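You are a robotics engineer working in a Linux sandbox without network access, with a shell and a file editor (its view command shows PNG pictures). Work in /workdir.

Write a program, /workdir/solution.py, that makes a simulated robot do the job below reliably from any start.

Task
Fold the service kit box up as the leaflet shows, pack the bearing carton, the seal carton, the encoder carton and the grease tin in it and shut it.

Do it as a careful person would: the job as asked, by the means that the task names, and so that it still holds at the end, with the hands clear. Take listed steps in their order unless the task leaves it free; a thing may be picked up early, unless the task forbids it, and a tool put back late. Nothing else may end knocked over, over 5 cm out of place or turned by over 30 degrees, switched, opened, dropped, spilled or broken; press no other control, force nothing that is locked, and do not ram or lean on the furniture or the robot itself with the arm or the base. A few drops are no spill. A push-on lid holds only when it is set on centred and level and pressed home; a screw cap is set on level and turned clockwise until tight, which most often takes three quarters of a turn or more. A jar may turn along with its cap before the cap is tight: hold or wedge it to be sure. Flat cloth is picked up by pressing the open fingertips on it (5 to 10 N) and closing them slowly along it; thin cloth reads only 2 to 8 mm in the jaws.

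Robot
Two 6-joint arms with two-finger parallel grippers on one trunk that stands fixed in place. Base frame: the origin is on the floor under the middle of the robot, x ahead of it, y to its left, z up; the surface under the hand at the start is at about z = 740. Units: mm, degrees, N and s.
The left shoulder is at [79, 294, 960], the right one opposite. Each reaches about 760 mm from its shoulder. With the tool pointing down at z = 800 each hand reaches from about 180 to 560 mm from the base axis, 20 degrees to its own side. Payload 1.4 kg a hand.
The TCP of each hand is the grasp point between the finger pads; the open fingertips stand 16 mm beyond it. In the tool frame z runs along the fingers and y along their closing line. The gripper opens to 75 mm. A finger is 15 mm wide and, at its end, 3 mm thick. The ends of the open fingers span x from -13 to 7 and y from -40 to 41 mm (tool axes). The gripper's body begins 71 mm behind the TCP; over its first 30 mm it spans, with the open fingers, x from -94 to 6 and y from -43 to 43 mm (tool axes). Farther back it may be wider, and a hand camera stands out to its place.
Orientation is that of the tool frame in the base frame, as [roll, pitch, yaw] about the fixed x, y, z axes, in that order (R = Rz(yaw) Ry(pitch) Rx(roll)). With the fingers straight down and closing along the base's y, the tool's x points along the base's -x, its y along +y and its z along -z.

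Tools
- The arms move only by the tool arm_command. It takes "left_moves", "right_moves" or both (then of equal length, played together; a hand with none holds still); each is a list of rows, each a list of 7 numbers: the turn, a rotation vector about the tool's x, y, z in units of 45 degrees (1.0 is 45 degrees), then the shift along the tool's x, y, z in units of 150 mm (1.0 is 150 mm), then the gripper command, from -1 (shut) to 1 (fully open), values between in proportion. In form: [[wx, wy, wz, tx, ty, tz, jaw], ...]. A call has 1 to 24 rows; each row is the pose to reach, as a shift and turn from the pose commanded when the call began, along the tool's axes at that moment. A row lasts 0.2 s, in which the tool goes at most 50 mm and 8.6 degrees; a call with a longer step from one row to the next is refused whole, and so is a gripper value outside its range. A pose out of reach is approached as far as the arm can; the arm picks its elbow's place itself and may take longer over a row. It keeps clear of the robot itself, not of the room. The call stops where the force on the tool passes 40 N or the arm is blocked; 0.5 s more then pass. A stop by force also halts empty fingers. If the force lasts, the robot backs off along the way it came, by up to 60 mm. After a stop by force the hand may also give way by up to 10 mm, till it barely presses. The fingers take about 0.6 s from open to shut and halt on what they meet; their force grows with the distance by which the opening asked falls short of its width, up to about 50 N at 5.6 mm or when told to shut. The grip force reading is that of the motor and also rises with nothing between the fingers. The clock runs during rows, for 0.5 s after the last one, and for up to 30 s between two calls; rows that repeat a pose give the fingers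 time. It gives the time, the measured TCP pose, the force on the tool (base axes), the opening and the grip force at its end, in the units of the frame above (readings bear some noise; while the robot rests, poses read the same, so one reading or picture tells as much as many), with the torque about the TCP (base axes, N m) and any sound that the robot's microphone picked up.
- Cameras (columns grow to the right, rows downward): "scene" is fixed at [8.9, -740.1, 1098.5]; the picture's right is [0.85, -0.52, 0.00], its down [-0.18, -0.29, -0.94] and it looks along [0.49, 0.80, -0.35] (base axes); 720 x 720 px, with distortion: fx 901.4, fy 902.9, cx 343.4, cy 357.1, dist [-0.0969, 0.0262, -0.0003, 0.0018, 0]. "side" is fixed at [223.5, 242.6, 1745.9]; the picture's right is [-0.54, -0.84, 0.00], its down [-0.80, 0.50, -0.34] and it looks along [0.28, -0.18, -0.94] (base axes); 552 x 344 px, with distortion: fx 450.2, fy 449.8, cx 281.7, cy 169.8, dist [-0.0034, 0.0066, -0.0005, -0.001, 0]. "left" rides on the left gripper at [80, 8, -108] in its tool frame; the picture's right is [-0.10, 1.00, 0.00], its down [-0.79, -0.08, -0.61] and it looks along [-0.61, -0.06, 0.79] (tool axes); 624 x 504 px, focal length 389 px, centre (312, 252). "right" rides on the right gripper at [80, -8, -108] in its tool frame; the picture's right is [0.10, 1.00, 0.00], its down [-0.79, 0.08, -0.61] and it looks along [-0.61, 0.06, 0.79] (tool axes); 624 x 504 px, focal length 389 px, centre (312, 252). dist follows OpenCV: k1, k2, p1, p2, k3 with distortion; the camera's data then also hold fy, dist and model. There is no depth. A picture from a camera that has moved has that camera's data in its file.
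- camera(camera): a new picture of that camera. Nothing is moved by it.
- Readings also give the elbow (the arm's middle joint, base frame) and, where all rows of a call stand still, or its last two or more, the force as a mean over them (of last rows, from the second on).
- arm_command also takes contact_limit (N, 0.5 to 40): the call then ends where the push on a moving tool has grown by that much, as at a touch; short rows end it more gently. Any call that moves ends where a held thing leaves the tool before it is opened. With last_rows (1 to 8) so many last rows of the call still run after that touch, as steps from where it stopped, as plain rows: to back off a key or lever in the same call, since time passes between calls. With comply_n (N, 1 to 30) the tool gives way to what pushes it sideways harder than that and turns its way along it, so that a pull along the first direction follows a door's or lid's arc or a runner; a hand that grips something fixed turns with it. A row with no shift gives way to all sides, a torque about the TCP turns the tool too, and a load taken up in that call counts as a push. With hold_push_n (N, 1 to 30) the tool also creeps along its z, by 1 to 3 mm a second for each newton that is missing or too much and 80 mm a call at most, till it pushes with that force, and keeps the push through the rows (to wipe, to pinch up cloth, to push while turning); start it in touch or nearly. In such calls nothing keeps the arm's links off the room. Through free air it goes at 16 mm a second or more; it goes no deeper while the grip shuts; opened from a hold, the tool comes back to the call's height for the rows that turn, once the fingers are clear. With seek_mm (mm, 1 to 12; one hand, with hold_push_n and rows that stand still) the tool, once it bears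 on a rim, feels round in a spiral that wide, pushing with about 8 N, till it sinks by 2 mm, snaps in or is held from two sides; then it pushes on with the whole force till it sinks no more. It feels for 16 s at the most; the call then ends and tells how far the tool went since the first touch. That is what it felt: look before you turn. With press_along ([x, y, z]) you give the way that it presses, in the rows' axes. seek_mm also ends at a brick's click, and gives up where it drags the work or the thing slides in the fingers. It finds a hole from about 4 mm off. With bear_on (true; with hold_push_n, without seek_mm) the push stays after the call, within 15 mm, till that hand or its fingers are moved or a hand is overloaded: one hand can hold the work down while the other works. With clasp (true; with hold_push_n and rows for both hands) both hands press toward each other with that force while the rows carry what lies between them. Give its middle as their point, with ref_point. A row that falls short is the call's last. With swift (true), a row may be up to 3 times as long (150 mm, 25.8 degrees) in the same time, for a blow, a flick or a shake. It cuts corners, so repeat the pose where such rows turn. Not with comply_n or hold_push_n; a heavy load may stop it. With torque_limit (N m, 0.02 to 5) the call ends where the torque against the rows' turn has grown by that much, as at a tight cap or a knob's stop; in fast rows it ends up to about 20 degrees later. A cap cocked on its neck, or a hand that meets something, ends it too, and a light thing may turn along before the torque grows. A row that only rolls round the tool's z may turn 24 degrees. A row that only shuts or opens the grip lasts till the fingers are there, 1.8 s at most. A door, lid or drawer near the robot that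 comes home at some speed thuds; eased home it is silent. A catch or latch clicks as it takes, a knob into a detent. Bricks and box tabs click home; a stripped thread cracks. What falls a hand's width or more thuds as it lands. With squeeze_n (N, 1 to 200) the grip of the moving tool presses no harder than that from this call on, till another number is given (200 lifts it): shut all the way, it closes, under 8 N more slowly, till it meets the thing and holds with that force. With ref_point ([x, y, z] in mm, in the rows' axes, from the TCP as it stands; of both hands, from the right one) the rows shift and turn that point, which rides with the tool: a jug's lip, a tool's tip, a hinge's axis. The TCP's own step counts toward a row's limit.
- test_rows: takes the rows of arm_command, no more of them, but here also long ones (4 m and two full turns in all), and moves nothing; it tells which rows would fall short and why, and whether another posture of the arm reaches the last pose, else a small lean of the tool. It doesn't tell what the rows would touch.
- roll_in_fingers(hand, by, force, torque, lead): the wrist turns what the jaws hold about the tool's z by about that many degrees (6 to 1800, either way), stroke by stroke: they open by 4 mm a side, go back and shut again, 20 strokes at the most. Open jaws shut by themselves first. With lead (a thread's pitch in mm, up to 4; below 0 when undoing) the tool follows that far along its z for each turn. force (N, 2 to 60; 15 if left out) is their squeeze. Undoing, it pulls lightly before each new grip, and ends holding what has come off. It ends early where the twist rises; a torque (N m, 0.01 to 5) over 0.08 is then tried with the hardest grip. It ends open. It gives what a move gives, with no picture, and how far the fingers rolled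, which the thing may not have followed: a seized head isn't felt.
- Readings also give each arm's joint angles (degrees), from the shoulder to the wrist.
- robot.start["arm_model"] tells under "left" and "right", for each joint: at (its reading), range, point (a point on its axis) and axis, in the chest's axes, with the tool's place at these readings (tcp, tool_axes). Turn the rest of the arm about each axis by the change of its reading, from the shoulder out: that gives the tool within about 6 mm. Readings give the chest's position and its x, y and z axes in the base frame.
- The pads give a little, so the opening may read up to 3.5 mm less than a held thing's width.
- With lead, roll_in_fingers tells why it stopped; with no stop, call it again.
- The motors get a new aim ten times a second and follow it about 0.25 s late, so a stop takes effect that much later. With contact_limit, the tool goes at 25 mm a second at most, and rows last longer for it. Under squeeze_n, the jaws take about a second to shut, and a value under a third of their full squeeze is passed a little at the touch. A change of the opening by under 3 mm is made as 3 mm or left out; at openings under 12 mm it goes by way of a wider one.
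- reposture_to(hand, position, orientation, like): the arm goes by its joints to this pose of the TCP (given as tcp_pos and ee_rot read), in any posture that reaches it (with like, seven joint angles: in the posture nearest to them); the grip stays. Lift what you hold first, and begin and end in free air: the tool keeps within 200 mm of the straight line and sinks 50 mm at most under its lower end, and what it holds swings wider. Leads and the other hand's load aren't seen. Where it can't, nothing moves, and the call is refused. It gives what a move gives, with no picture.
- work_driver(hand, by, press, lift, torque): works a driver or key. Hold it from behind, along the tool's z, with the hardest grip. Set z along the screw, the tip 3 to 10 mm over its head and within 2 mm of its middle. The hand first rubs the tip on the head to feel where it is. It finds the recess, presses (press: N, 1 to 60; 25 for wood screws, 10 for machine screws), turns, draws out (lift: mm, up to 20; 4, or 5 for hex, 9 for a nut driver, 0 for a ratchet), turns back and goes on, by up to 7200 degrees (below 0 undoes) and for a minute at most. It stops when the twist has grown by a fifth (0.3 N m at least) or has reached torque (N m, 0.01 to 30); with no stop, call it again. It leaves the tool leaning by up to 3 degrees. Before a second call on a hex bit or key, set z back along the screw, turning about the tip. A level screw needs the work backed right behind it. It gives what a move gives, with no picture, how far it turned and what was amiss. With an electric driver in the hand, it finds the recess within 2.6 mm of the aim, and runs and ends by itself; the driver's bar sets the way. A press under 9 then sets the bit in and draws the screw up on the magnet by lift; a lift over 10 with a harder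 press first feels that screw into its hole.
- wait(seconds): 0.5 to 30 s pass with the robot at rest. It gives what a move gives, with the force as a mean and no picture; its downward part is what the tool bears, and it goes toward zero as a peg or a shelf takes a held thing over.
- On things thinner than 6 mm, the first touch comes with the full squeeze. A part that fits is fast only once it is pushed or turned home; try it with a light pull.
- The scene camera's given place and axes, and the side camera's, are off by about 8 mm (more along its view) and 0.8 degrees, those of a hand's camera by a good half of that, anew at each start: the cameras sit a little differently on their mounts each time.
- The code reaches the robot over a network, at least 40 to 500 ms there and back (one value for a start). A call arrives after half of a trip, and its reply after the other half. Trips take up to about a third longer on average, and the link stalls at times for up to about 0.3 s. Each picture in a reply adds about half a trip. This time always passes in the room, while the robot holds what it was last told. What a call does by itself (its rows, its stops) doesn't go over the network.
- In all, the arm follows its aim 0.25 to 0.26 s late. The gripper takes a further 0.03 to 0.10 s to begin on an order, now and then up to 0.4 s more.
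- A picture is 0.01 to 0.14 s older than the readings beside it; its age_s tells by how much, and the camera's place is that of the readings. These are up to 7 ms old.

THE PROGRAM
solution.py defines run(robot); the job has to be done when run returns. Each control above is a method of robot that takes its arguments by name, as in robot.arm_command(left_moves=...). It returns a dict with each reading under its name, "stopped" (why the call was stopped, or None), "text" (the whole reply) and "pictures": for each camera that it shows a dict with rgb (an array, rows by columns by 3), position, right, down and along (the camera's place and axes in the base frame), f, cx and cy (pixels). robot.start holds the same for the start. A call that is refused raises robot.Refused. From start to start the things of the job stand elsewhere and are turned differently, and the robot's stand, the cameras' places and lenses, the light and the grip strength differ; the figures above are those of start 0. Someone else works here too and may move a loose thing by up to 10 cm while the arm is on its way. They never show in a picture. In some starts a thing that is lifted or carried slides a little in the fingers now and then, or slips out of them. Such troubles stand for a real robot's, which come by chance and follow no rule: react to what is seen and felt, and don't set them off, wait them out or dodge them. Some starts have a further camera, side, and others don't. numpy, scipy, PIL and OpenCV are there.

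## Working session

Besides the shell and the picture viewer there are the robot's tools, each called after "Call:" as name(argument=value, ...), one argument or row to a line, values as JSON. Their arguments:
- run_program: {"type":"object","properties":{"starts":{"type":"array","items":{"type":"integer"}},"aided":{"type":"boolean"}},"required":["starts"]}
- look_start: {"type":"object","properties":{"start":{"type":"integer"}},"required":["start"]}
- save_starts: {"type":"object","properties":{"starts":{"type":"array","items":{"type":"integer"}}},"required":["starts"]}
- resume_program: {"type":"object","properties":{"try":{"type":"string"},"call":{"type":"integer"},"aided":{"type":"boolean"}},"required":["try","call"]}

Start 0 reads:
time: 0.0
left_tcp_pos: [378.3, 191.6, 951.7]
left_ee_rot: [179.9, 0.2, 179.9]
left_ft_force: [0.7, -0.1, -0.4]
left_wrist_torque: [-0.03, 0.03, 0.01]
left_grip_width: 74.9
left_finger_force: 0.2
left_joint angles: [16.7, 23.5, 0.0, 82.5, 73.8, 90.1, 16.7]
left_elbow: [179.8, 264.0, 1202.0]
right_tcp_pos: [357.0, -168.9, 950.8]
right_ee_rot: [179.6, -0.1, 179.9]
right_ft_force: [0.4, -0.2, 0.2]
right_wrist_torque: [-0.02, -0.01, 0.01]
right_grip_width: 74.9
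right_finger_force: 0.0
right_joint angles: [20.8, 20.7, 0.0, 86.7, 72.6, 89.6, 20.9]
right_elbow: [165.9, -259.9, 1207.1]
chest position: [0.0, 0.1, 959.9]
chest axes: [[1.0, -0.0002, 0.0], [0.0002, 1.0, 0.0], [0.0, 0.0, 1.0]]
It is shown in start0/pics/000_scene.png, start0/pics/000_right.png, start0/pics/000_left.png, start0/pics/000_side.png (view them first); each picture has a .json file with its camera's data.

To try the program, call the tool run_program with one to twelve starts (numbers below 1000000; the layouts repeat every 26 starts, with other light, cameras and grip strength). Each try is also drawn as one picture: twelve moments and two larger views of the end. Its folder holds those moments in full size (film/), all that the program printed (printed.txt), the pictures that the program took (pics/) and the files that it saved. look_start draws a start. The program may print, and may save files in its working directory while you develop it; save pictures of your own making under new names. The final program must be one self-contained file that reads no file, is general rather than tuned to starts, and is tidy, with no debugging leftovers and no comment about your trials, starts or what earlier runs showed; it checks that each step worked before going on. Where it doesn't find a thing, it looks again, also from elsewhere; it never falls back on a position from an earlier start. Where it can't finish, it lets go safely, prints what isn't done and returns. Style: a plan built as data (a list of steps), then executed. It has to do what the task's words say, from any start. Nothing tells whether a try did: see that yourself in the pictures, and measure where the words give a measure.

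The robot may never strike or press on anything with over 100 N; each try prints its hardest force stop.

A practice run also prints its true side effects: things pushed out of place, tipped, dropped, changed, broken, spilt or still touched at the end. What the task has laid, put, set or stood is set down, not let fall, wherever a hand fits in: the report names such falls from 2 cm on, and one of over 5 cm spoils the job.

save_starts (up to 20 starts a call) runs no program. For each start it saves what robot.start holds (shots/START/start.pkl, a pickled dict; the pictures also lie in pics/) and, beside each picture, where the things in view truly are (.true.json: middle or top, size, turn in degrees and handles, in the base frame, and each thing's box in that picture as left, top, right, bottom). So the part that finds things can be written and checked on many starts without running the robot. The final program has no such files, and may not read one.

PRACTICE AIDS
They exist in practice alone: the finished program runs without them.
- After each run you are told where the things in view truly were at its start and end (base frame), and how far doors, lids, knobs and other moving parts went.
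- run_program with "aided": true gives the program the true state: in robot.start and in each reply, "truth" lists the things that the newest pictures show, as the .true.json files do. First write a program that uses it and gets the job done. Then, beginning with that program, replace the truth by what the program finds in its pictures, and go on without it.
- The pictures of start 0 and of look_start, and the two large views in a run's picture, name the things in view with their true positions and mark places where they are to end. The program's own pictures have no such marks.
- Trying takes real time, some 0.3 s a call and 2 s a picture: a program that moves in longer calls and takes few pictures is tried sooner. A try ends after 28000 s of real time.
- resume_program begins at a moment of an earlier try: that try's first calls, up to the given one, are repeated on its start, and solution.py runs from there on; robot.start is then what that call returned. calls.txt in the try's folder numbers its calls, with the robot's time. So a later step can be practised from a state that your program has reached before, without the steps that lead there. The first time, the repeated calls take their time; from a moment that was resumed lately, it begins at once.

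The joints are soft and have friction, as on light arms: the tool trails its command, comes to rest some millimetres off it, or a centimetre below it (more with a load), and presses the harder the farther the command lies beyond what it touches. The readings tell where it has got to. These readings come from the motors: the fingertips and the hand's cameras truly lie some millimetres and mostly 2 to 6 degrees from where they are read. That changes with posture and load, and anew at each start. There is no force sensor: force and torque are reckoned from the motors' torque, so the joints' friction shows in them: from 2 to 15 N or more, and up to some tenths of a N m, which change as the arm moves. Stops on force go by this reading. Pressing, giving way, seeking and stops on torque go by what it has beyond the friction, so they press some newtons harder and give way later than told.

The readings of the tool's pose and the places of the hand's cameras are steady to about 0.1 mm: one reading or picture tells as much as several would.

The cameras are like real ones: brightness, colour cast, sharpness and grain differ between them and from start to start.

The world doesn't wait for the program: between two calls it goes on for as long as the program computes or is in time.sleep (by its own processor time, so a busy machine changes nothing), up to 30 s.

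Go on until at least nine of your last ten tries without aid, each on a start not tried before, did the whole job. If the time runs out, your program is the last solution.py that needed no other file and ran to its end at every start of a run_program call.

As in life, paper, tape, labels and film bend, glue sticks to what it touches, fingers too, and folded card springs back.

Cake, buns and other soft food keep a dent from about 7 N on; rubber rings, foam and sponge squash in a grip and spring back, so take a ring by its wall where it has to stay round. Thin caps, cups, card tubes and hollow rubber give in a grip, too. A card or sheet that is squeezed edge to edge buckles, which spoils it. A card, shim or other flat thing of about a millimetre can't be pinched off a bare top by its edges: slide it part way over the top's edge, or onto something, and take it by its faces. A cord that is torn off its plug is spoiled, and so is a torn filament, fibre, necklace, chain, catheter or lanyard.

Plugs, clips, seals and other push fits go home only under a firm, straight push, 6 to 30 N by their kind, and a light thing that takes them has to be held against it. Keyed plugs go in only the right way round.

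```bash
cd /workdir; ls -laR . | head -50; for f in start0/pics/*.json; do echo $f; cat $f; echo; done; nproc; free -g; python3 -V
```

```text
.:
total 16
drwxr-xr-x  4 agent agent 4096 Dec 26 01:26 .
drwxr-xr-x 22 root  root  4096 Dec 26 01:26 ..
drwxr-xr-x  2 agent agent 4096 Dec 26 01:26 pics
drwxr-xr-x  3 agent agent 4096 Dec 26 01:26 start0

./pics:
total 8
drwxr-xr-x 2 agent agent 4096 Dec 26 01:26 .
drwxr-xr-x 4 agent agent 4096 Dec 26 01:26 ..

./start0:
total 12
drwxr-xr-x 3 agent agent 4096 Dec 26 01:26 .
drwxr-xr-x 4 agent agent 4096 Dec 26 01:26 ..
drwxr-xr-x 2 agent agent 4096 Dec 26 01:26 pics

./start0/pics:
total 1896
drwxr-xr-x 2 agent agent   4096 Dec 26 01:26 .
drwxr-xr-x 3 agent agent   4096 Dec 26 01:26 ..
-rw-r--r-- 1 agent agent    196 Jan  1  1970 000_left.json
-rw-r--r-- 1 agent agent 463424 Jan  1  1970 000_left.png
-rw-r--r-- 1 agent agent    197 Jan  1  1970 000_right.json
-rw-r--r-- 1 agent agent 444408 Jan  1  1970 000_right.png
-rw-r--r-- 1 agent agent    273 Jan  1  1970 000_scene.json
-rw-r--r-- 1 agent agent 713026 Jan  1  1970 000_scene.png
-rw-r--r-- 1 agent agent    275 Jan  1  1970 000_side.json
-rw-r--r-- 1 agent agent 283731 Jan  1  1970 000_side.png
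start0/pics/000_left.json
{"position": [298.2, 199.2, 1059.4], "right": [0.0978, 0.9952, 0.0021], "down": [0.7851, -0.0785, 0.6144], "along": [0.6116, -0.0585, -0.789], "f": 389.1, "cx": 312.0, "cy": 252.0, "age_s": 0.028}
start0/pics/000_right.json
{"position": [277.5, -177.8, 1059.0], "right": [-0.0968, 0.9953, 0.0068], "down": [0.7879, 0.0724, 0.6115], "along": [0.6081, 0.0647, -0.7913], "f": 389.1, "cx": 312.0, "cy": 252.0, "age_s": 0.022}
start0/pics/000_scene.json
{"position": [8.9, -740.1, 1098.5], "right": [0.8512, -0.5249, 0.0], "down": [-0.1816, -0.2945, -0.9382], "along": [0.4924, 0.7986, -0.346], "f": 901.4, "cx": 343.4, "cy": 357.1, "fy": 902.9, "dist": [-0.0969, 0.0262, -0.0003, 0.0018, 0], "model": "radial", "age_s": 0.095}
start0/pics/000_side.json
{"position": [223.5, 242.6, 1745.9], "right": [-0.5351, -0.8448, 0.0], "down": [-0.7958, 0.5041, -0.3355], "along": [0.2834, -0.1795, -0.942], "f": 450.2, "cx": 281.7, "cy": 169.8, "fy": 449.8, "dist": [-0.0034, 0.0066, -0.0005, -0.001, 0], "model": "radial", "age_s": 0.069}
2
               total        used        free      shared  buff/cache   available
Mem:               3           0           3           0           0           3
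Swap:              0           0           0
Python 3.13.15
```

View /workdir/start0/pics/000_scene.png

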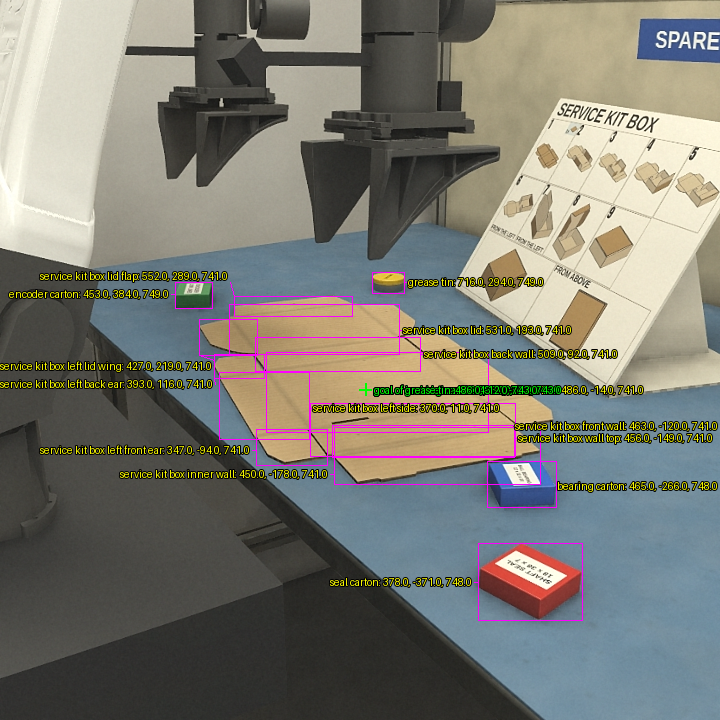

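View /workdir/start0/pics/000_right.png

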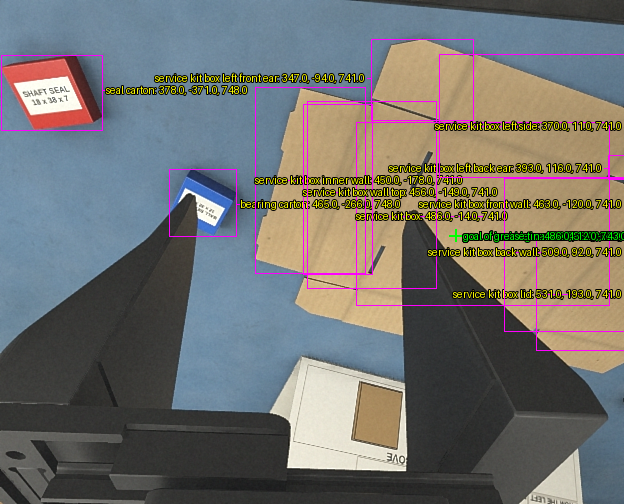

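View /workdir/start0/pics/000_left.png

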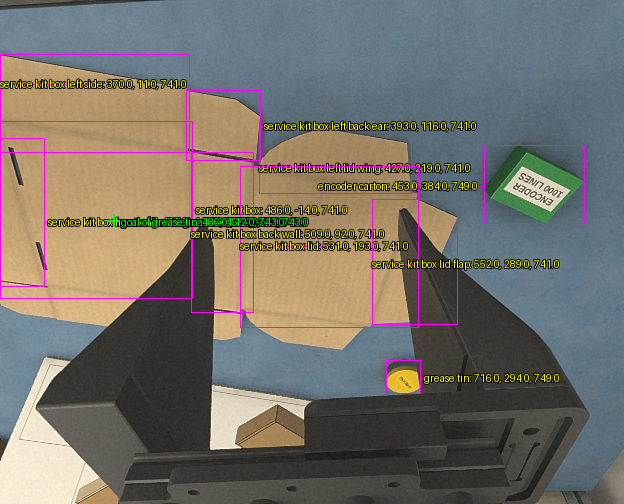

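View /workdir/start0/pics/000_side.png

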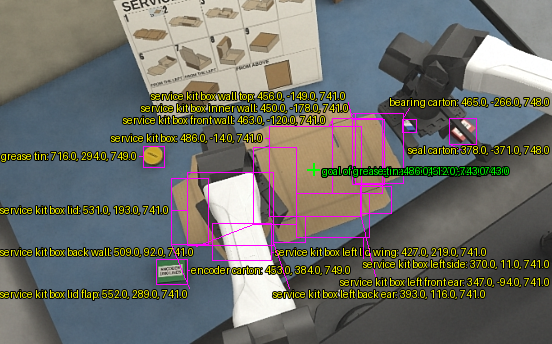

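Call:
save_starts(
  starts=[0,1,2,3,4,5,6,7,8,9,10,11,12],
)

```text
shots/0: start.pkl, pics/000_scene.true.json, pics/000_right.true.json, pics/000_left.true.json, pics/000_side.true.json
shots/1: start.pkl, pics/000_scene.true.json, pics/000_right.true.json, pics/000_left.true.json, pics/000_side.true.json
shots/2: start.pkl, pics/000_scene.true.json, pics/000_right.true.json, pics/000_left.true.json, pics/000_side.true.json
shots/3: start.pkl, pics/000_scene.true.json, pics/000_right.true.json, pics/000_left.true.json, pics/000_side.true.json
shots/4: start.pkl, pics/000_scene.true.json, pics/000_right.true.json, pics/000_left.true.json, pics/000_side.true.json
shots/5: start.pkl, pics/000_scene.true.json, pics/000_right.true.json, pics/000_left.true.json, pics/000_side.true.json
shots/6: start.pkl, pics/000_scene.true.json, pics/000_right.true.json, pics/000_left.true.json, pics/000_side.true.json
shots/7: start.pkl, pics/000_scene.true.json, pics/000_right.true.json, pics/000_left.true.json, pics/000_side.true.json
shots/8: start.pkl, pics/000_scene.true.json, pics/000_right.true.json, pics/000_left.true.json, pics/000_side.true.json
shots/9: start.pkl, pics/000_scene.true.json, pics/000_right.true.json, pics/000_left.true.json, pics/000_side.true.json
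shots/10: start.pkl, pics/000_scene.true.json, pics/000_right.true.json, pics/000_left.true.json, pics/000_side.true.json
shots/11: start.pkl, pics/000_scene.true.json, pics/000_right.true.json, pics/000_left.true.json, pics/000_side.true.json
shots/12: start.pkl, pics/000_scene.true.json, pics/000_right.true.json, pics/000_left.true.json, pics/000_side.true.json
```

Call:
save_starts(
  starts=[13,14,15,16,17,18,19,20,21,22,23,24,25],
)

```text
shots/13: start.pkl, pics/000_scene.true.json, pics/000_right.true.json, pics/000_left.true.json, pics/000_side.true.json
shots/14: start.pkl, pics/000_scene.true.json, pics/000_right.true.json, pics/000_left.true.json, pics/000_side.true.json
shots/15: start.pkl, pics/000_scene.true.json, pics/000_right.true.json, pics/000_left.true.json, pics/000_side.true.json
shots/16: start.pkl, pics/000_scene.true.json, pics/000_right.true.json, pics/000_left.true.json, pics/000_side.true.json
shots/17: start.pkl, pics/000_scene.true.json, pics/000_right.true.json, pics/000_left.true.json, pics/000_side.true.json
shots/18: start.pkl, pics/000_scene.true.json, pics/000_right.true.json, pics/000_left.true.json, pics/000_side.true.json
shots/19: start.pkl, pics/000_scene.true.json, pics/000_right.true.json, pics/000_left.true.json, pics/000_side.true.json
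shots/20: start.pkl, pics/000_scene.true.json, pics/000_right.true.json, pics/000_left.true.json, pics/000_side.true.json
shots/21: start.pkl, pics/000_scene.true.json, pics/000_right.true.json, pics/000_left.true.json, pics/000_side.true.json
shots/22: start.pkl, pics/000_scene.true.json, pics/000_right.true.json, pics/000_left.true.json, pics/000_side.true.json
shots/23: start.pkl, pics/000_scene.true.json, pics/000_right.true.json, pics/000_left.true.json, pics/000_side.true.json
shots/24: start.pkl, pics/000_scene.true.json, pics/000_right.true.json, pics/000_left.true.json, pics/000_side.true.json
shots/25: start.pkl, pics/000_scene.true.json, pics/000_right.true.json, pics/000_left.true.json, pics/000_side.true.json
```

```bash
cd /workdir; ls shots/0 shots/0/pics; cat shots/0/pics/000_side.true.json; echo; python3 -c "
import pickle
s=pickle.load(open('shots/0/start.pkl','rb'))
for k,v in s.items():
    if k=='pictures':
        for c,p in v.items(): print(c,{a:(b if a!='rgb' else b.shape) for a,b in p.items()})
    else: print(k,repr(v))
"
```

```text
shots/0:
pics
start.pkl

shots/0/pics:
000_left.json
000_left.png
000_left.true.json
000_right.json
000_right.png
000_right.true.json
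000_scene.json
000_scene.png
000_scene.true.json
000_side.json
000_side.png
000_side.true.json
{"time_s": 0.0, "things": [{"name": "service kit box", "centre": [486.0, -14.0, 741.0], "size": [183.0, 163.0, 3.0], "yaw": -12.0, "tilt": 0, "foot_top_z": [740.0, 743.0], "box": [269, 126, 361, 216]}, {"name": "bearing carton", "centre": [465.0, -266.0, 748.0], "size": [44.0, 44.0, 17.0], "yaw": -118.0, "tilt": 0, "foot_top_z": [740.0, 757.0], "box": [402, 119, 416, 132]}, {"name": "service kit box inside", "top": [486.0, -12.0, 743.0], "size": [156.0, 126.0], "yaw": -12.0}, {"name": "seal carton", "centre": [378.0, -371.0, 748.0], "size": [50.0, 46.0, 16.0], "yaw": 101.0, "tilt": 0, "foot_top_z": [740.0, 756.0], "box": [449, 118, 476, 144]}, {"name": "encoder carton", "centre": [453.0, 384.0, 749.0], "size": [62.0, 46.0, 19.0], "yaw": -117.0, "tilt": 0, "foot_top_z": [740.0, 759.0], "box": [156, 259, 187, 284]}, {"name": "grease tin", "centre": [716.0, 294.0, 749.0], "size": [46.0, 46.0, 18.0], "yaw": -147.0, "tilt": 0, "foot_top_z": [740.0, 758.0], "box": [143, 146, 164, 167]}, {"name": "service kit box left lid wing", "centre": [427.0, 219.0, 741.0], "handles": [[413.0, 234.0, 741.0]], "moves": "turns", "axis": [0.21, 0.98, 0.0], "pivot": [446.0, 211.0, 741.0], "now": 0.0, "shut_open": [90.0, 0.0], "box": [212, 223, 271, 260]}, {"name": "service kit box left front ear", "centre": [347.0, -94.0, 741.0], "handles": [[353.0, -118.0, 741.0]], "moves": "turns", "axis": [-0.98, 0.21, 0.0], "pivot": [353.0, -65.0, 741.0], "now": -0.0, "shut_open": [90.0, 0.0], "box": [360, 186, 391, 213]}, {"name": "service kit box left back ear", "centre": [393.0, 116.0, 741.0], "handles": [[408.0, 136.0, 741.0]], "moves": "turns", "axis": [0.98, -0.21, 0.0], "pivot": [386.0, 88.0, 741.0], "now":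 0.0, "shut_open": [90.0, 0.0], "box": [273, 216, 305, 242]}, {"name": "service kit box inner wall", "centre": [450.0, -178.0, 741.0], "handles": [[446.0, -195.0, 741.0]], "moves": "turns", "axis": [-0.98, 0.21, 0.0], "pivot": [456.0, -152.0, 741.0], "now": -0.0, "shut_open": [90.0, 0.0], "box": [355, 113, 403, 183]}, {"name": "service kit box wall top", "centre": [456.0, -149.0, 741.0], "moves": "turns", "axis": [-0.98, 0.21, 0.0], "pivot": [457.0, -145.0, 741.0], "now": -0.0, "shut_open": [90.0, 0.0], "box": [352, 119, 384, 184]}, {"name": "service kit box front wall", "centre": [463.0, -120.0, 741.0], "moves": "turns", "axis": [-0.98, 0.21, 0.0], "pivot": [468.0, -94.0, 741.0], "now": -0.0, "shut_open": [90.0, 0.0], "box": [332, 118, 382, 193]}, {"name": "service kit box lid", "centre": [531.0, 193.0, 741.0], "moves": "turns", "axis": [0.98, -0.21, 0.0], "pivot": [514.0, 118.0, 741.0], "now": 0.0, "shut_open": [90.0, 0.0], "box": [187, 172, 273, 245]}, {"name": "service kit box back wall", "centre": [509.0, 92.0, 741.0], "moves": "turns", "axis": [0.98, -0.21, 0.0], "pivot": [503.0, 66.0, 741.0], "now": -0.0, "shut_open": [90.0, 0.0], "box": [253, 147, 296, 224]}, {"name": "service kit box left side", "centre": [370.0, 11.0, 741.0], "moves": "turns", "axis": [0.21, 0.98, 0.0], "pivot": [396.0, 6.0, 741.0], "now": 0.0, "shut_open": [90.0, 0.0], "box": [296, 193, 369, 237]}, {"name": "service kit box lid flap", "centre": [552.0, 289.0, 741.0], "handles": [[555.0, 303.0, 741.0]], "moves": "turns", "axis": [0.98, -0.21, 0.0], "pivot": [547.0, 267.0, 741.0], "now": 0.0, "shut_open": [90.0, 0.0], "box": [171, 178, 208, 244]}]}
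stopped None
text 'time: 0.0\nleft_tcp_pos: [378.3, 191.6, 951.7]\nleft_ee_rot: [179.9, 0.2, 179.9]\nleft_ft_force: [0.7, -0.1, -0.4]\nleft_wrist_torque: [-0.03, 0.03, 0.01]\nleft_grip_width: 74.9\nleft_finger_force: 0.2\nleft_joint angles: [16.7, 23.5, 0.0, 82.5, 73.8, 90.1, 16.7]\nleft_elbow: [179.8, 264.0, 1202.0]\nright_tcp_pos: [357.0, -168.9, 950.8]\nright_ee_rot: [179.6, -0.1, 179.9]\nright_ft_force: [0.4, -0.2, 0.2]\nright_wrist_torque: [-0.02, -0.01, 0.01]\nright_grip_width: 74.9\nright_finger_force: 0.0\nright_joint angles: [20.8, 20.7, 0.0, 86.7, 72.6, 89.6, 20.9]\nright_elbow: [165.9, -259.9, 1207.1]\nchest position: [0.0, 0.1, 959.9]\nchest axes: [[1.0, -0.0002, 0.0], [0.0002, 1.0, 0.0], [0.0, 0.0, 1.0]]'
time 0.0
left_tcp_pos [378.3, 191.6, 951.7]
left_ee_rot [179.9, 0.2, 179.9]
left_ft_force [0.7, -0.1, -0.4]
left_wrist_torque [-0.03, 0.03, 0.01]
left_grip_width 74.9
left_finger_force 0.2
left_joint angles [16.7, 23.5, 0.0, 82.5, 73.8, 90.1, 16.7]
left_elbow [179.8, 264.0, 1202.0]
right_tcp_pos [357.0, -168.9, 950.8]
right_ee_rot [179.6, -0.1, 179.9]
right_ft_force [0.4, -0.2, 0.2]
right_wrist_torque [-0.02, -0.01, 0.01]
right_grip_width 74.9
right_finger_force 0.0
right_joint angles [20.8, 20.7, 0.0, 86.7, 72.6, 89.6, 20.9]
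right_elbow [165.9, -259.9, 1207.1]
chest position [0.0, 0.1, 959.9]
chest axes [[1.0, -0.0002, 0.0], [0.0002, 1.0, 0.0], [0.0, 0.0, 1.0]]
scene {'position': array([   8.9, -740.1, 1098.5]), 'right': array([ 0.8512, -0.5249,  0.    ]), 'down': array([-0.1816, -0.2945, -0.9382]), 'along': array([ 0.4924,  0.7986, -0.346 ]), 'f': 901.4, 'cx': 343.4, 'cy': 357.1, 'fy': 902.9, 'dist': array([-0.0969,  0.0262, -0.0003,  0.0018,  0.    ]), 'model': 'radial', 'age_s': 0.095, 'rgb': (720, 720, 3)}
right {'position': array([ 277.5, -177.8, 1059. ]), 'right': array([-0.0968,  0.9953,  0.0068]), 'down': array([0.7879, 0.0724, 0.6115]), 'along': array([ 0.6081,  0.0647, -0.7913]), 'f': 389.1, 'cx': 312.0, 'cy': 252.0, 'age_s': 0.022, 'rgb': (504, 624, 3)}
left {'position': array([ 298.2,  199.2, 1059.4]), 'right': array([0.0978, 0.9952, 0.0021]), 'down': array([ 0.7851, -0.0785,  0.6144]), 'along': array([ 0.6116, -0.0585, -0.789 ]), 'f': 389.1, 'cx': 312.0, 'cy': 252.0, 'age_s': 0.028, 'rgb': (504, 624, 3)}
side {'position': array([ 223.5,  242.6, 1745.9]), 'right': array([-0.5351, -0.8448,  0.    ]), 'down': array([-0.7958,  0.5041, -0.3355]), 'along': array([ 0.2834, -0.1795, -0.942 ]), 'f': 450.2, 'cx': 281.7, 'cy': 169.8, 'fy': 449.8, 'dist': array([-0.0034,  0.0066, -0.0005, -0.001 ,  0.    ]), 'model': 'radial', 'age_s': 0.069, 'rgb': (344, 552, 3)}
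arm_model {'left': {'at': [16.74, 23.53, 0.0, 82.51, 73.81, 90.15, 16.7], 'range': [[-148.0, 173.0], [-88.0, 118.0], [0.0, 0.0], [2.0, 175.0], [-88.0, 88.0], [2.0, 178.0], [-118.0, 118.0]], 'point': [[60.0, 300.0, -40.9], [79.1, 294.2, 0.0], [79.1, 294.2, 0.0], [180.1, 263.9, 242.1], [421.4, 191.2, 232.0], [459.4, 179.8, 158.1], [421.7, 191.3, 122.7]], 'axis': [[0.0, 0.0, -1.0], [0.2881, 0.9576, 0.0], [0.0, 0.0, 0.0], [0.2881, 0.9576, 0.0], [0.2881, 0.9576, 0.0], [0.9576, -0.2881, 0.0026], [-0.0032, -0.0017, 1.0]], 'slides': [False, False, False, False, False, False, False], 'tcp': [378.1, 191.5, -8.4], 'tool_axes': [[-1.0, 0.0009, -0.0032], [0.0009, 1.0, 0.0018], [0.0032, 0.0017, -1.0]]}, 'right': {'at': [20.84, 20.71, 0.0, 86.66, 72.56, 89.63, 20.92], 'range': [[-148.0, 173.0], [-88.0, 118.0], [0.0, 0.0], [2.0, 175.0], [-88.0, 88.0], [2.0, 178.0], [-118.0, 118.0]], 'point': [[60.0, -300.0, -40.9], [78.7, -292.9, 0.0], [78.7, -292.9, 0.0], [165.9, -259.7, 246.9], [401.2, -170.1, 231.1], [438.2, -156.0, 157.1], [401.3, -169.9, 121.8]], 'axis': [[0.0, 0.0, 1.0], [-0.3557, 0.9346, 0.0], [0.0, 0.0, 0.0], [-0.3557, 0.9346, 0.0], [-0.3557, 0.9346, 0.0], [-0.9346, -0.3557, -0.0013], [-0.0011, 0.0065, -1.0]], 'slides': [False, False, False, False, False, False, False], 'tcp': [357.1, -169.0, -9.2], 'tool_axes': [[-1.0, 0.0014, 0.0011], [0.0015, 1.0, 0.0064], [-0.0011, 0.0065, -1.0]]}}
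```

```bash
cd /workdir; mkdir -p tmp; python3 -c "
import json,pickle,numpy as np
for i in range(26):
    s=pickle.load(open(f'shots/{i}/start.pkl','rb'))
    T={}
    for c in ['scene','left','right','side']:
        try:
            for t in json.load(open(f'shots/{i}/pics/000_{c}.true.json'))['things']: T[t['name']]=t
        except Exception as e: pass
    b=T['service kit box']
    print(i,list(s['pictures']),b['centre'],b['size'],b['yaw'], s['pictures']['scene']['position'], s['pictures']['scene']['f'])
    for n in T:
        if 'service' not in n: print('     ',n,T[n]['centre'],T[n]['size'],T[n]['yaw'])
"
python3 -c "
import pickle,cv2,numpy as np
ims=[]
for i in range(26):
    s=pickle.load(open(f'/workdir/shots/{i}/start.pkl','rb'))
    ims.append(cv2.resize(s['pictures']['scene']['rgb'],(400,400),interpolation=cv2.INTER_AREA))
ims+= [np.zeros_like(ims[0])]*4
for k in range(2):
    cv2.imwrite(f'/workdir/tmp/all{k}.png',np.vstack([np.hstack(ims[k*15+j*5:k*15+j*5+5]) for j in range(3)])[:,:,::-1])
"
```

```text
0 ['scene', 'right', 'left', 'side'] [486.0, -14.0, 741.0] [183.0, 163.0, 3.0] -12.0 [   8.9 -740.1 1098.5] 901.4
      bearing carton [465.0, -266.0, 748.0] [44.0, 44.0, 17.0] -118.0
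      seal carton [378.0, -371.0, 748.0] [50.0, 46.0, 16.0] 101.0
      encoder carton [453.0, 384.0, 749.0] [62.0, 46.0, 19.0] -117.0
      grease tin [716.0, 294.0, 749.0] [46.0, 46.0, 18.0] -147.0
1 ['scene', 'right', 'left', 'side'] [367.0, -51.0, 741.0] [183.0, 163.0, 3.0] 17.0 [ 477.  -884.8 1254.1] 733.7
      bearing carton [413.0, -451.0, 748.0] [44.0, 44.0, 17.0] -45.0
      seal carton [423.0, -371.0, 748.0] [50.0, 46.0, 16.0] 164.0
      encoder carton [377.0, 376.0, 749.0] [62.0, 46.0, 19.0] -57.0
      grease tin [490.0, 183.0, 749.0] [46.0, 46.0, 18.0] 72.0
2 ['scene', 'right', 'left', 'side'] [494.0, -39.0, 741.0] [183.0, 163.0, 3.0] 17.0 [ 262.4 -913.2 1214.2] 745.3
      bearing carton [428.0, -493.0, 748.0] [44.0, 44.0, 17.0] -107.0
      seal carton [619.0, -381.0, 748.0] [50.0, 46.0, 16.0] 171.0
      encoder carton [453.0, 408.0, 749.0] [62.0, 46.0, 19.0] -44.0
      grease tin [605.0, 320.0, 749.0] [46.0, 46.0, 18.0] -2.0
3 ['scene', 'right', 'left', 'side'] [396.0, -126.0, 741.0] [183.0, 163.0, 3.0] -21.0 [ 787.9 -901.6 1223. ] 644.6
      bearing carton [249.0, -349.0, 748.0] [44.0, 44.0, 17.0] 89.0
      seal carton [406.0, -490.0, 748.0] [50.0, 46.0, 16.0] 38.0
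      encoder carton [607.0, 362.0, 749.0] [62.0, 46.0, 19.0] 141.0
      grease tin [323.0, 404.0, 749.0] [46.0, 46.0, 18.0] -61.0
4 ['scene', 'right', 'left', 'side'] [397.0, 138.0, 741.0] [183.0, 163.0, 3.0] 179.0 [   -7.  -1065.4  1155.6] 901.4
      bearing carton [406.0, -265.0, 748.0] [44.0, 44.0, 17.0] -160.0
      seal carton [612.0, -259.0, 748.0] [50.0, 46.0, 16.0] -100.0
      encoder carton [432.0, 418.0, 749.0] [62.0, 46.0, 19.0] 36.0
      grease tin [567.0, 480.0, 749.0] [46.0, 46.0, 18.0] -174.0
5 ['scene', 'right', 'left', 'side'] [401.0, -96.0, 741.0] [183.0, 163.0, 3.0] -20.0 [  496.2 -1229.8  1368.3] 901.4
      bearing carton [651.0, -328.0, 748.0] [44.0, 44.0, 17.0] 82.0
      seal carton [581.0, -176.0, 748.0] [50.0, 46.0, 16.0] -37.0
      encoder carton [475.0, 305.0, 749.0] [62.0, 46.0, 19.0] 20.0
      grease tin [389.0, 347.0, 749.0] [46.0, 46.0, 18.0] -164.0
6 ['scene', 'right', 'left', 'side'] [410.0, -35.0, 741.0] [183.0, 163.0, 3.0] -154.0 [ 154.1 -970.3 1227.9] 687.5
      bearing carton [491.0, -432.0, 748.0] [44.0, 44.0, 17.0] -66.0
      seal carton [299.0, -423.0, 748.0] [50.0, 46.0, 16.0] 83.0
      encoder carton [438.0, 250.0, 749.0] [62.0, 46.0, 19.0] -35.0
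      grease tin [317.0, 313.0, 749.0] [46.0, 46.0, 18.0] -168.0
7 ['scene', 'right', 'left', 'side'] [390.0, -52.0, 741.0] [183.0, 163.0, 3.0] 167.0 [ -58.3 -767.5 1205.5] 706.6
      bearing carton [421.0, -436.0, 748.0] [44.0, 44.0, 17.0] 13.0
      seal carton [554.0, -277.0, 748.0] [50.0, 46.0, 16.0] -106.0
      encoder carton [367.0, 255.0, 749.0] [62.0, 46.0, 19.0] 65.0
      grease tin [455.0, 322.0, 749.0] [46.0, 46.0, 18.0] -138.0
8 ['scene', 'right', 'left', 'side'] [389.0, -81.0, 741.0] [183.0, 163.0, 3.0] 13.0 [  -8.2 -792.9 1202.6] 865.1
      bearing carton [468.0, -325.0, 748.0] [44.0, 44.0, 17.0] -98.0
      seal carton [383.0, -419.0, 748.0] [50.0, 46.0, 16.0] -50.0
      encoder carton [424.0, 321.0, 749.0] [62.0, 46.0, 19.0] -75.0
      grease tin [627.0, 139.0, 749.0] [46.0, 46.0, 18.0] -59.0
9 ['scene', 'right', 'left', 'side'] [335.0, 64.0, 741.0] [183.0, 163.0, 3.0] -9.0 [  24.1   13.  1479.9] 321.5
      bearing carton [356.0, -274.0, 748.0] [44.0, 44.0, 17.0] 72.0
      seal carton [432.0, -197.0, 748.0] [50.0, 46.0, 16.0] 49.0
      encoder carton [557.0, 419.0, 749.0] [62.0, 46.0, 19.0] -131.0
      grease tin [493.0, 567.0, 749.0] [46.0, 46.0, 18.0] 145.0
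10 ['scene', 'right', 'left', 'side'] [391.0, 46.0, 741.0] [183.0, 163.0, 3.0] -156.0 [  81.2 -760.2 1098.3] 731.8
      bearing carton [677.0, -140.0, 748.0] [44.0, 44.0, 17.0] 113.0
      seal carton [285.0, -174.0, 748.0] [50.0, 46.0, 16.0] -100.0
      encoder carton [573.0, 440.0, 749.0] [62.0, 46.0, 19.0] -153.0
      grease tin [453.0, 411.0, 749.0] [46.0, 46.0, 18.0] 47.0
11 ['scene', 'right', 'left', 'side'] [451.0, 18.0, 741.0] [183.0, 163.0, 3.0] 0.0 [ 362.  -840.3 1142.8] 598.6
      bearing carton [354.0, -257.0, 748.0] [44.0, 44.0, 17.0] -87.0
      seal carton [552.0, -266.0, 748.0] [50.0, 46.0, 16.0] 50.0
      encoder carton [383.0, 513.0, 749.0] [62.0, 46.0, 19.0] 98.0
      grease tin [322.0, 405.0, 749.0] [46.0, 46.0, 18.0] 153.0
12 ['scene', 'right', 'left', 'side'] [373.0, 33.0, 741.0] [183.0, 163.0, 3.0] 2.0 [ 449.7 -879.9 1070.7] 595.0
      bearing carton [631.0, -111.0, 748.0] [44.0, 44.0, 17.0] -131.0
      seal carton [333.0, -304.0, 748.0] [50.0, 46.0, 16.0] -23.0
      encoder carton [513.0, 360.0, 749.0] [62.0, 46.0, 19.0] -12.0
      grease tin [294.0, 548.0, 749.0] [46.0, 46.0, 18.0] 152.0
13 ['scene', 'right', 'left', 'side'] [534.0, 48.0, 741.0] [183.0, 163.0, 3.0] 25.0 [ -331.9 -2015.   1275.2] 901.4
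      bearing carton [588.0, -228.0, 748.0] [44.0, 44.0, 17.0] -158.0
      seal carton [730.0, -265.0, 748.0] [50.0, 46.0, 16.0] -167.0
      encoder carton [463.0, 500.0, 749.0] [62.0, 46.0, 19.0] -108.0
      grease tin [372.0, 420.0, 749.0] [46.0, 46.0, 18.0] -127.0
14 ['scene', 'right', 'left', 'side'] [469.0, -101.0, 741.0] [183.0, 163.0, 3.0] -8.0 [   67.  -1533.2  1260.2] 901.4
      bearing carton [482.0, -379.0, 748.0] [44.0, 44.0, 17.0] 46.0
      seal carton [766.0, -225.0, 748.0] [50.0, 46.0, 16.0] -146.0
      encoder carton [486.0, 433.0, 749.0] [62.0, 46.0, 19.0] -159.0
      grease tin [501.0, 300.0, 749.0] [46.0, 46.0, 18.0] 55.0
15 ['scene', 'right', 'left', 'side'] [498.0, 43.0, 741.0] [183.0, 163.0, 3.0] -1.0 [ -79.4 -737.9 1054.1] 646.8
      bearing carton [551.0, -224.0, 748.0] [44.0, 44.0, 17.0] 60.0
      seal carton [456.0, -417.0, 748.0] [50.0, 46.0, 16.0] 165.0
      encoder carton [402.0, 362.0, 749.0] [62.0, 46.0, 19.0] -109.0
      grease tin [523.0, 475.0, 749.0] [46.0, 46.0, 18.0] -97.0
16 ['scene', 'right', 'left', 'side'] [457.0, -97.0, 741.0] [183.0, 163.0, 3.0] 16.0 [ 140.6 -919.6 1219.3] 723.9
      bearing carton [314.0, -314.0, 748.0] [44.0, 44.0, 17.0] -46.0
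      seal carton [444.0, -500.0, 748.0] [50.0, 46.0, 16.0] 89.0
      encoder carton [329.0, 366.0, 749.0] [62.0, 46.0, 19.0] -92.0
      grease tin [468.0, 282.0, 749.0] [46.0, 46.0, 18.0] -173.0
17 ['scene', 'right', 'left', 'side'] [391.0, -77.0, 741.0] [183.0, 163.0, 3.0] 0.0 [ 494.5 -960.8 1210.2] 686.9
      bearing carton [302.0, -438.0, 748.0] [44.0, 44.0, 17.0] 109.0
      seal carton [438.0, -441.0, 748.0] [50.0, 46.0, 16.0] -105.0
      encoder carton [551.0, 367.0, 749.0] [62.0, 46.0, 19.0] 67.0
      grease tin [265.0, 311.0, 749.0] [46.0, 46.0, 18.0] 45.0
18 ['scene', 'right', 'left', 'side'] [416.0, -52.0, 741.0] [183.0, 163.0, 3.0] -27.0 [ 624.  -748.9 1285.8] 834.6
      bearing carton [467.0, -306.0, 748.0] [44.0, 44.0, 17.0] 104.0
      seal carton [620.0, -286.0, 748.0] [50.0, 46.0, 16.0] 110.0
      encoder carton [412.0, 479.0, 749.0] [62.0, 46.0, 19.0] 24.0
      grease tin [404.0, 397.0, 749.0] [46.0, 46.0, 18.0] -37.0
19 ['scene', 'right', 'left', 'side'] [408.0, -65.0, 741.0] [183.0, 163.0, 3.0] 6.0 [ 132.  -792.9 1052.4] 716.3
      bearing carton [395.0, -310.0, 748.0] [44.0, 44.0, 17.0] -80.0
      seal carton [577.0, -257.0, 748.0] [50.0, 46.0, 16.0] -75.0
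      encoder carton [544.0, 314.0, 749.0] [62.0, 46.0, 19.0] -78.0
      grease tin [342.0, 326.0, 749.0] [46.0, 46.0, 18.0] -146.0
20 ['scene', 'right', 'left', 'side'] [460.0, -165.0, 741.0] [183.0, 163.0, 3.0] 24.0 [  121.  -1652.5  1418.1] 901.4
      bearing carton [521.0, -507.0, 748.0] [44.0, 44.0, 17.0] -85.0
      seal carton [537.0, -420.0, 748.0] [50.0, 46.0, 16.0] -171.0
      encoder carton [372.0, 332.0, 749.0] [62.0, 46.0, 19.0] 11.0
      grease tin [510.0, 288.0, 749.0] [46.0, 46.0, 18.0] 126.0
21 ['scene', 'right', 'left', 'side'] [488.0, -151.0, 741.0] [183.0, 163.0, 3.0] -8.0 [  38.7 -903.5 1121.3] 838.4
      bearing carton [508.0, -480.0, 748.0] [44.0, 44.0, 17.0] -150.0
      seal carton [431.0, -436.0, 748.0] [50.0, 46.0, 16.0] 121.0
      encoder carton [716.0, 341.0, 749.0] [62.0, 46.0, 19.0] -3.0
      grease tin [418.0, 253.0, 749.0] [46.0, 46.0, 18.0] 5.0
22 ['scene', 'right', 'left', 'side'] [358.0, -40.0, 741.0] [183.0, 163.0, 3.0] 14.0 [ 790.5 -793.2 1190.9] 620.3
      bearing carton [476.0, -356.0, 748.0] [44.0, 44.0, 17.0] -117.0
      seal carton [366.0, -389.0, 748.0] [50.0, 46.0, 16.0] -89.0
      encoder carton [249.0, 346.0, 749.0] [62.0, 46.0, 19.0] 137.0
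      grease tin [395.0, 337.0, 749.0] [46.0, 46.0, 18.0] 50.0
23 ['scene', 'right', 'left', 'side'] [449.0, 16.0, 741.0] [183.0, 163.0, 3.0] 37.0 [ 167.3 -922.  1075.9] 844.9
      bearing carton [413.0, -463.0, 748.0] [44.0, 44.0, 17.0] 133.0
      seal carton [473.0, -262.0, 748.0] [50.0, 46.0, 16.0] 158.0
      encoder carton [347.0, 398.0, 749.0] [62.0, 46.0, 19.0] 69.0
      grease tin [577.0, 384.0, 749.0] [46.0, 46.0, 18.0] -87.0
24 ['scene', 'right', 'left', 'side'] [431.0, 89.0, 741.0] [183.0, 163.0, 3.0] -180.0 [ 149.8 -778.7 1196.6] 774.8
      bearing carton [601.0, -253.0, 748.0] [44.0, 44.0, 17.0] -29.0
      seal carton [444.0, -308.0, 748.0] [50.0, 46.0, 16.0] -114.0
      encoder carton [487.0, 438.0, 749.0] [62.0, 46.0, 19.0] -34.0
      grease tin [538.0, 334.0, 749.0] [46.0, 46.0, 18.0] -36.0
25 ['scene', 'right', 'left', 'side'] [457.0, -28.0, 741.0] [183.0, 163.0, 3.0] 0.0 [ 581.1 -931.3 1073.9] 641.7
      bearing carton [384.0, -449.0, 748.0] [44.0, 44.0, 17.0] -152.0
      seal carton [611.0, -319.0, 748.0] [50.0, 46.0, 16.0] -27.0
      encoder carton [603.0, 352.0, 749.0] [62.0, 46.0, 19.0] -13.0
      grease tin [466.0, 455.0, 749.0] [46.0, 46.0, 18.0] -113.0
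```

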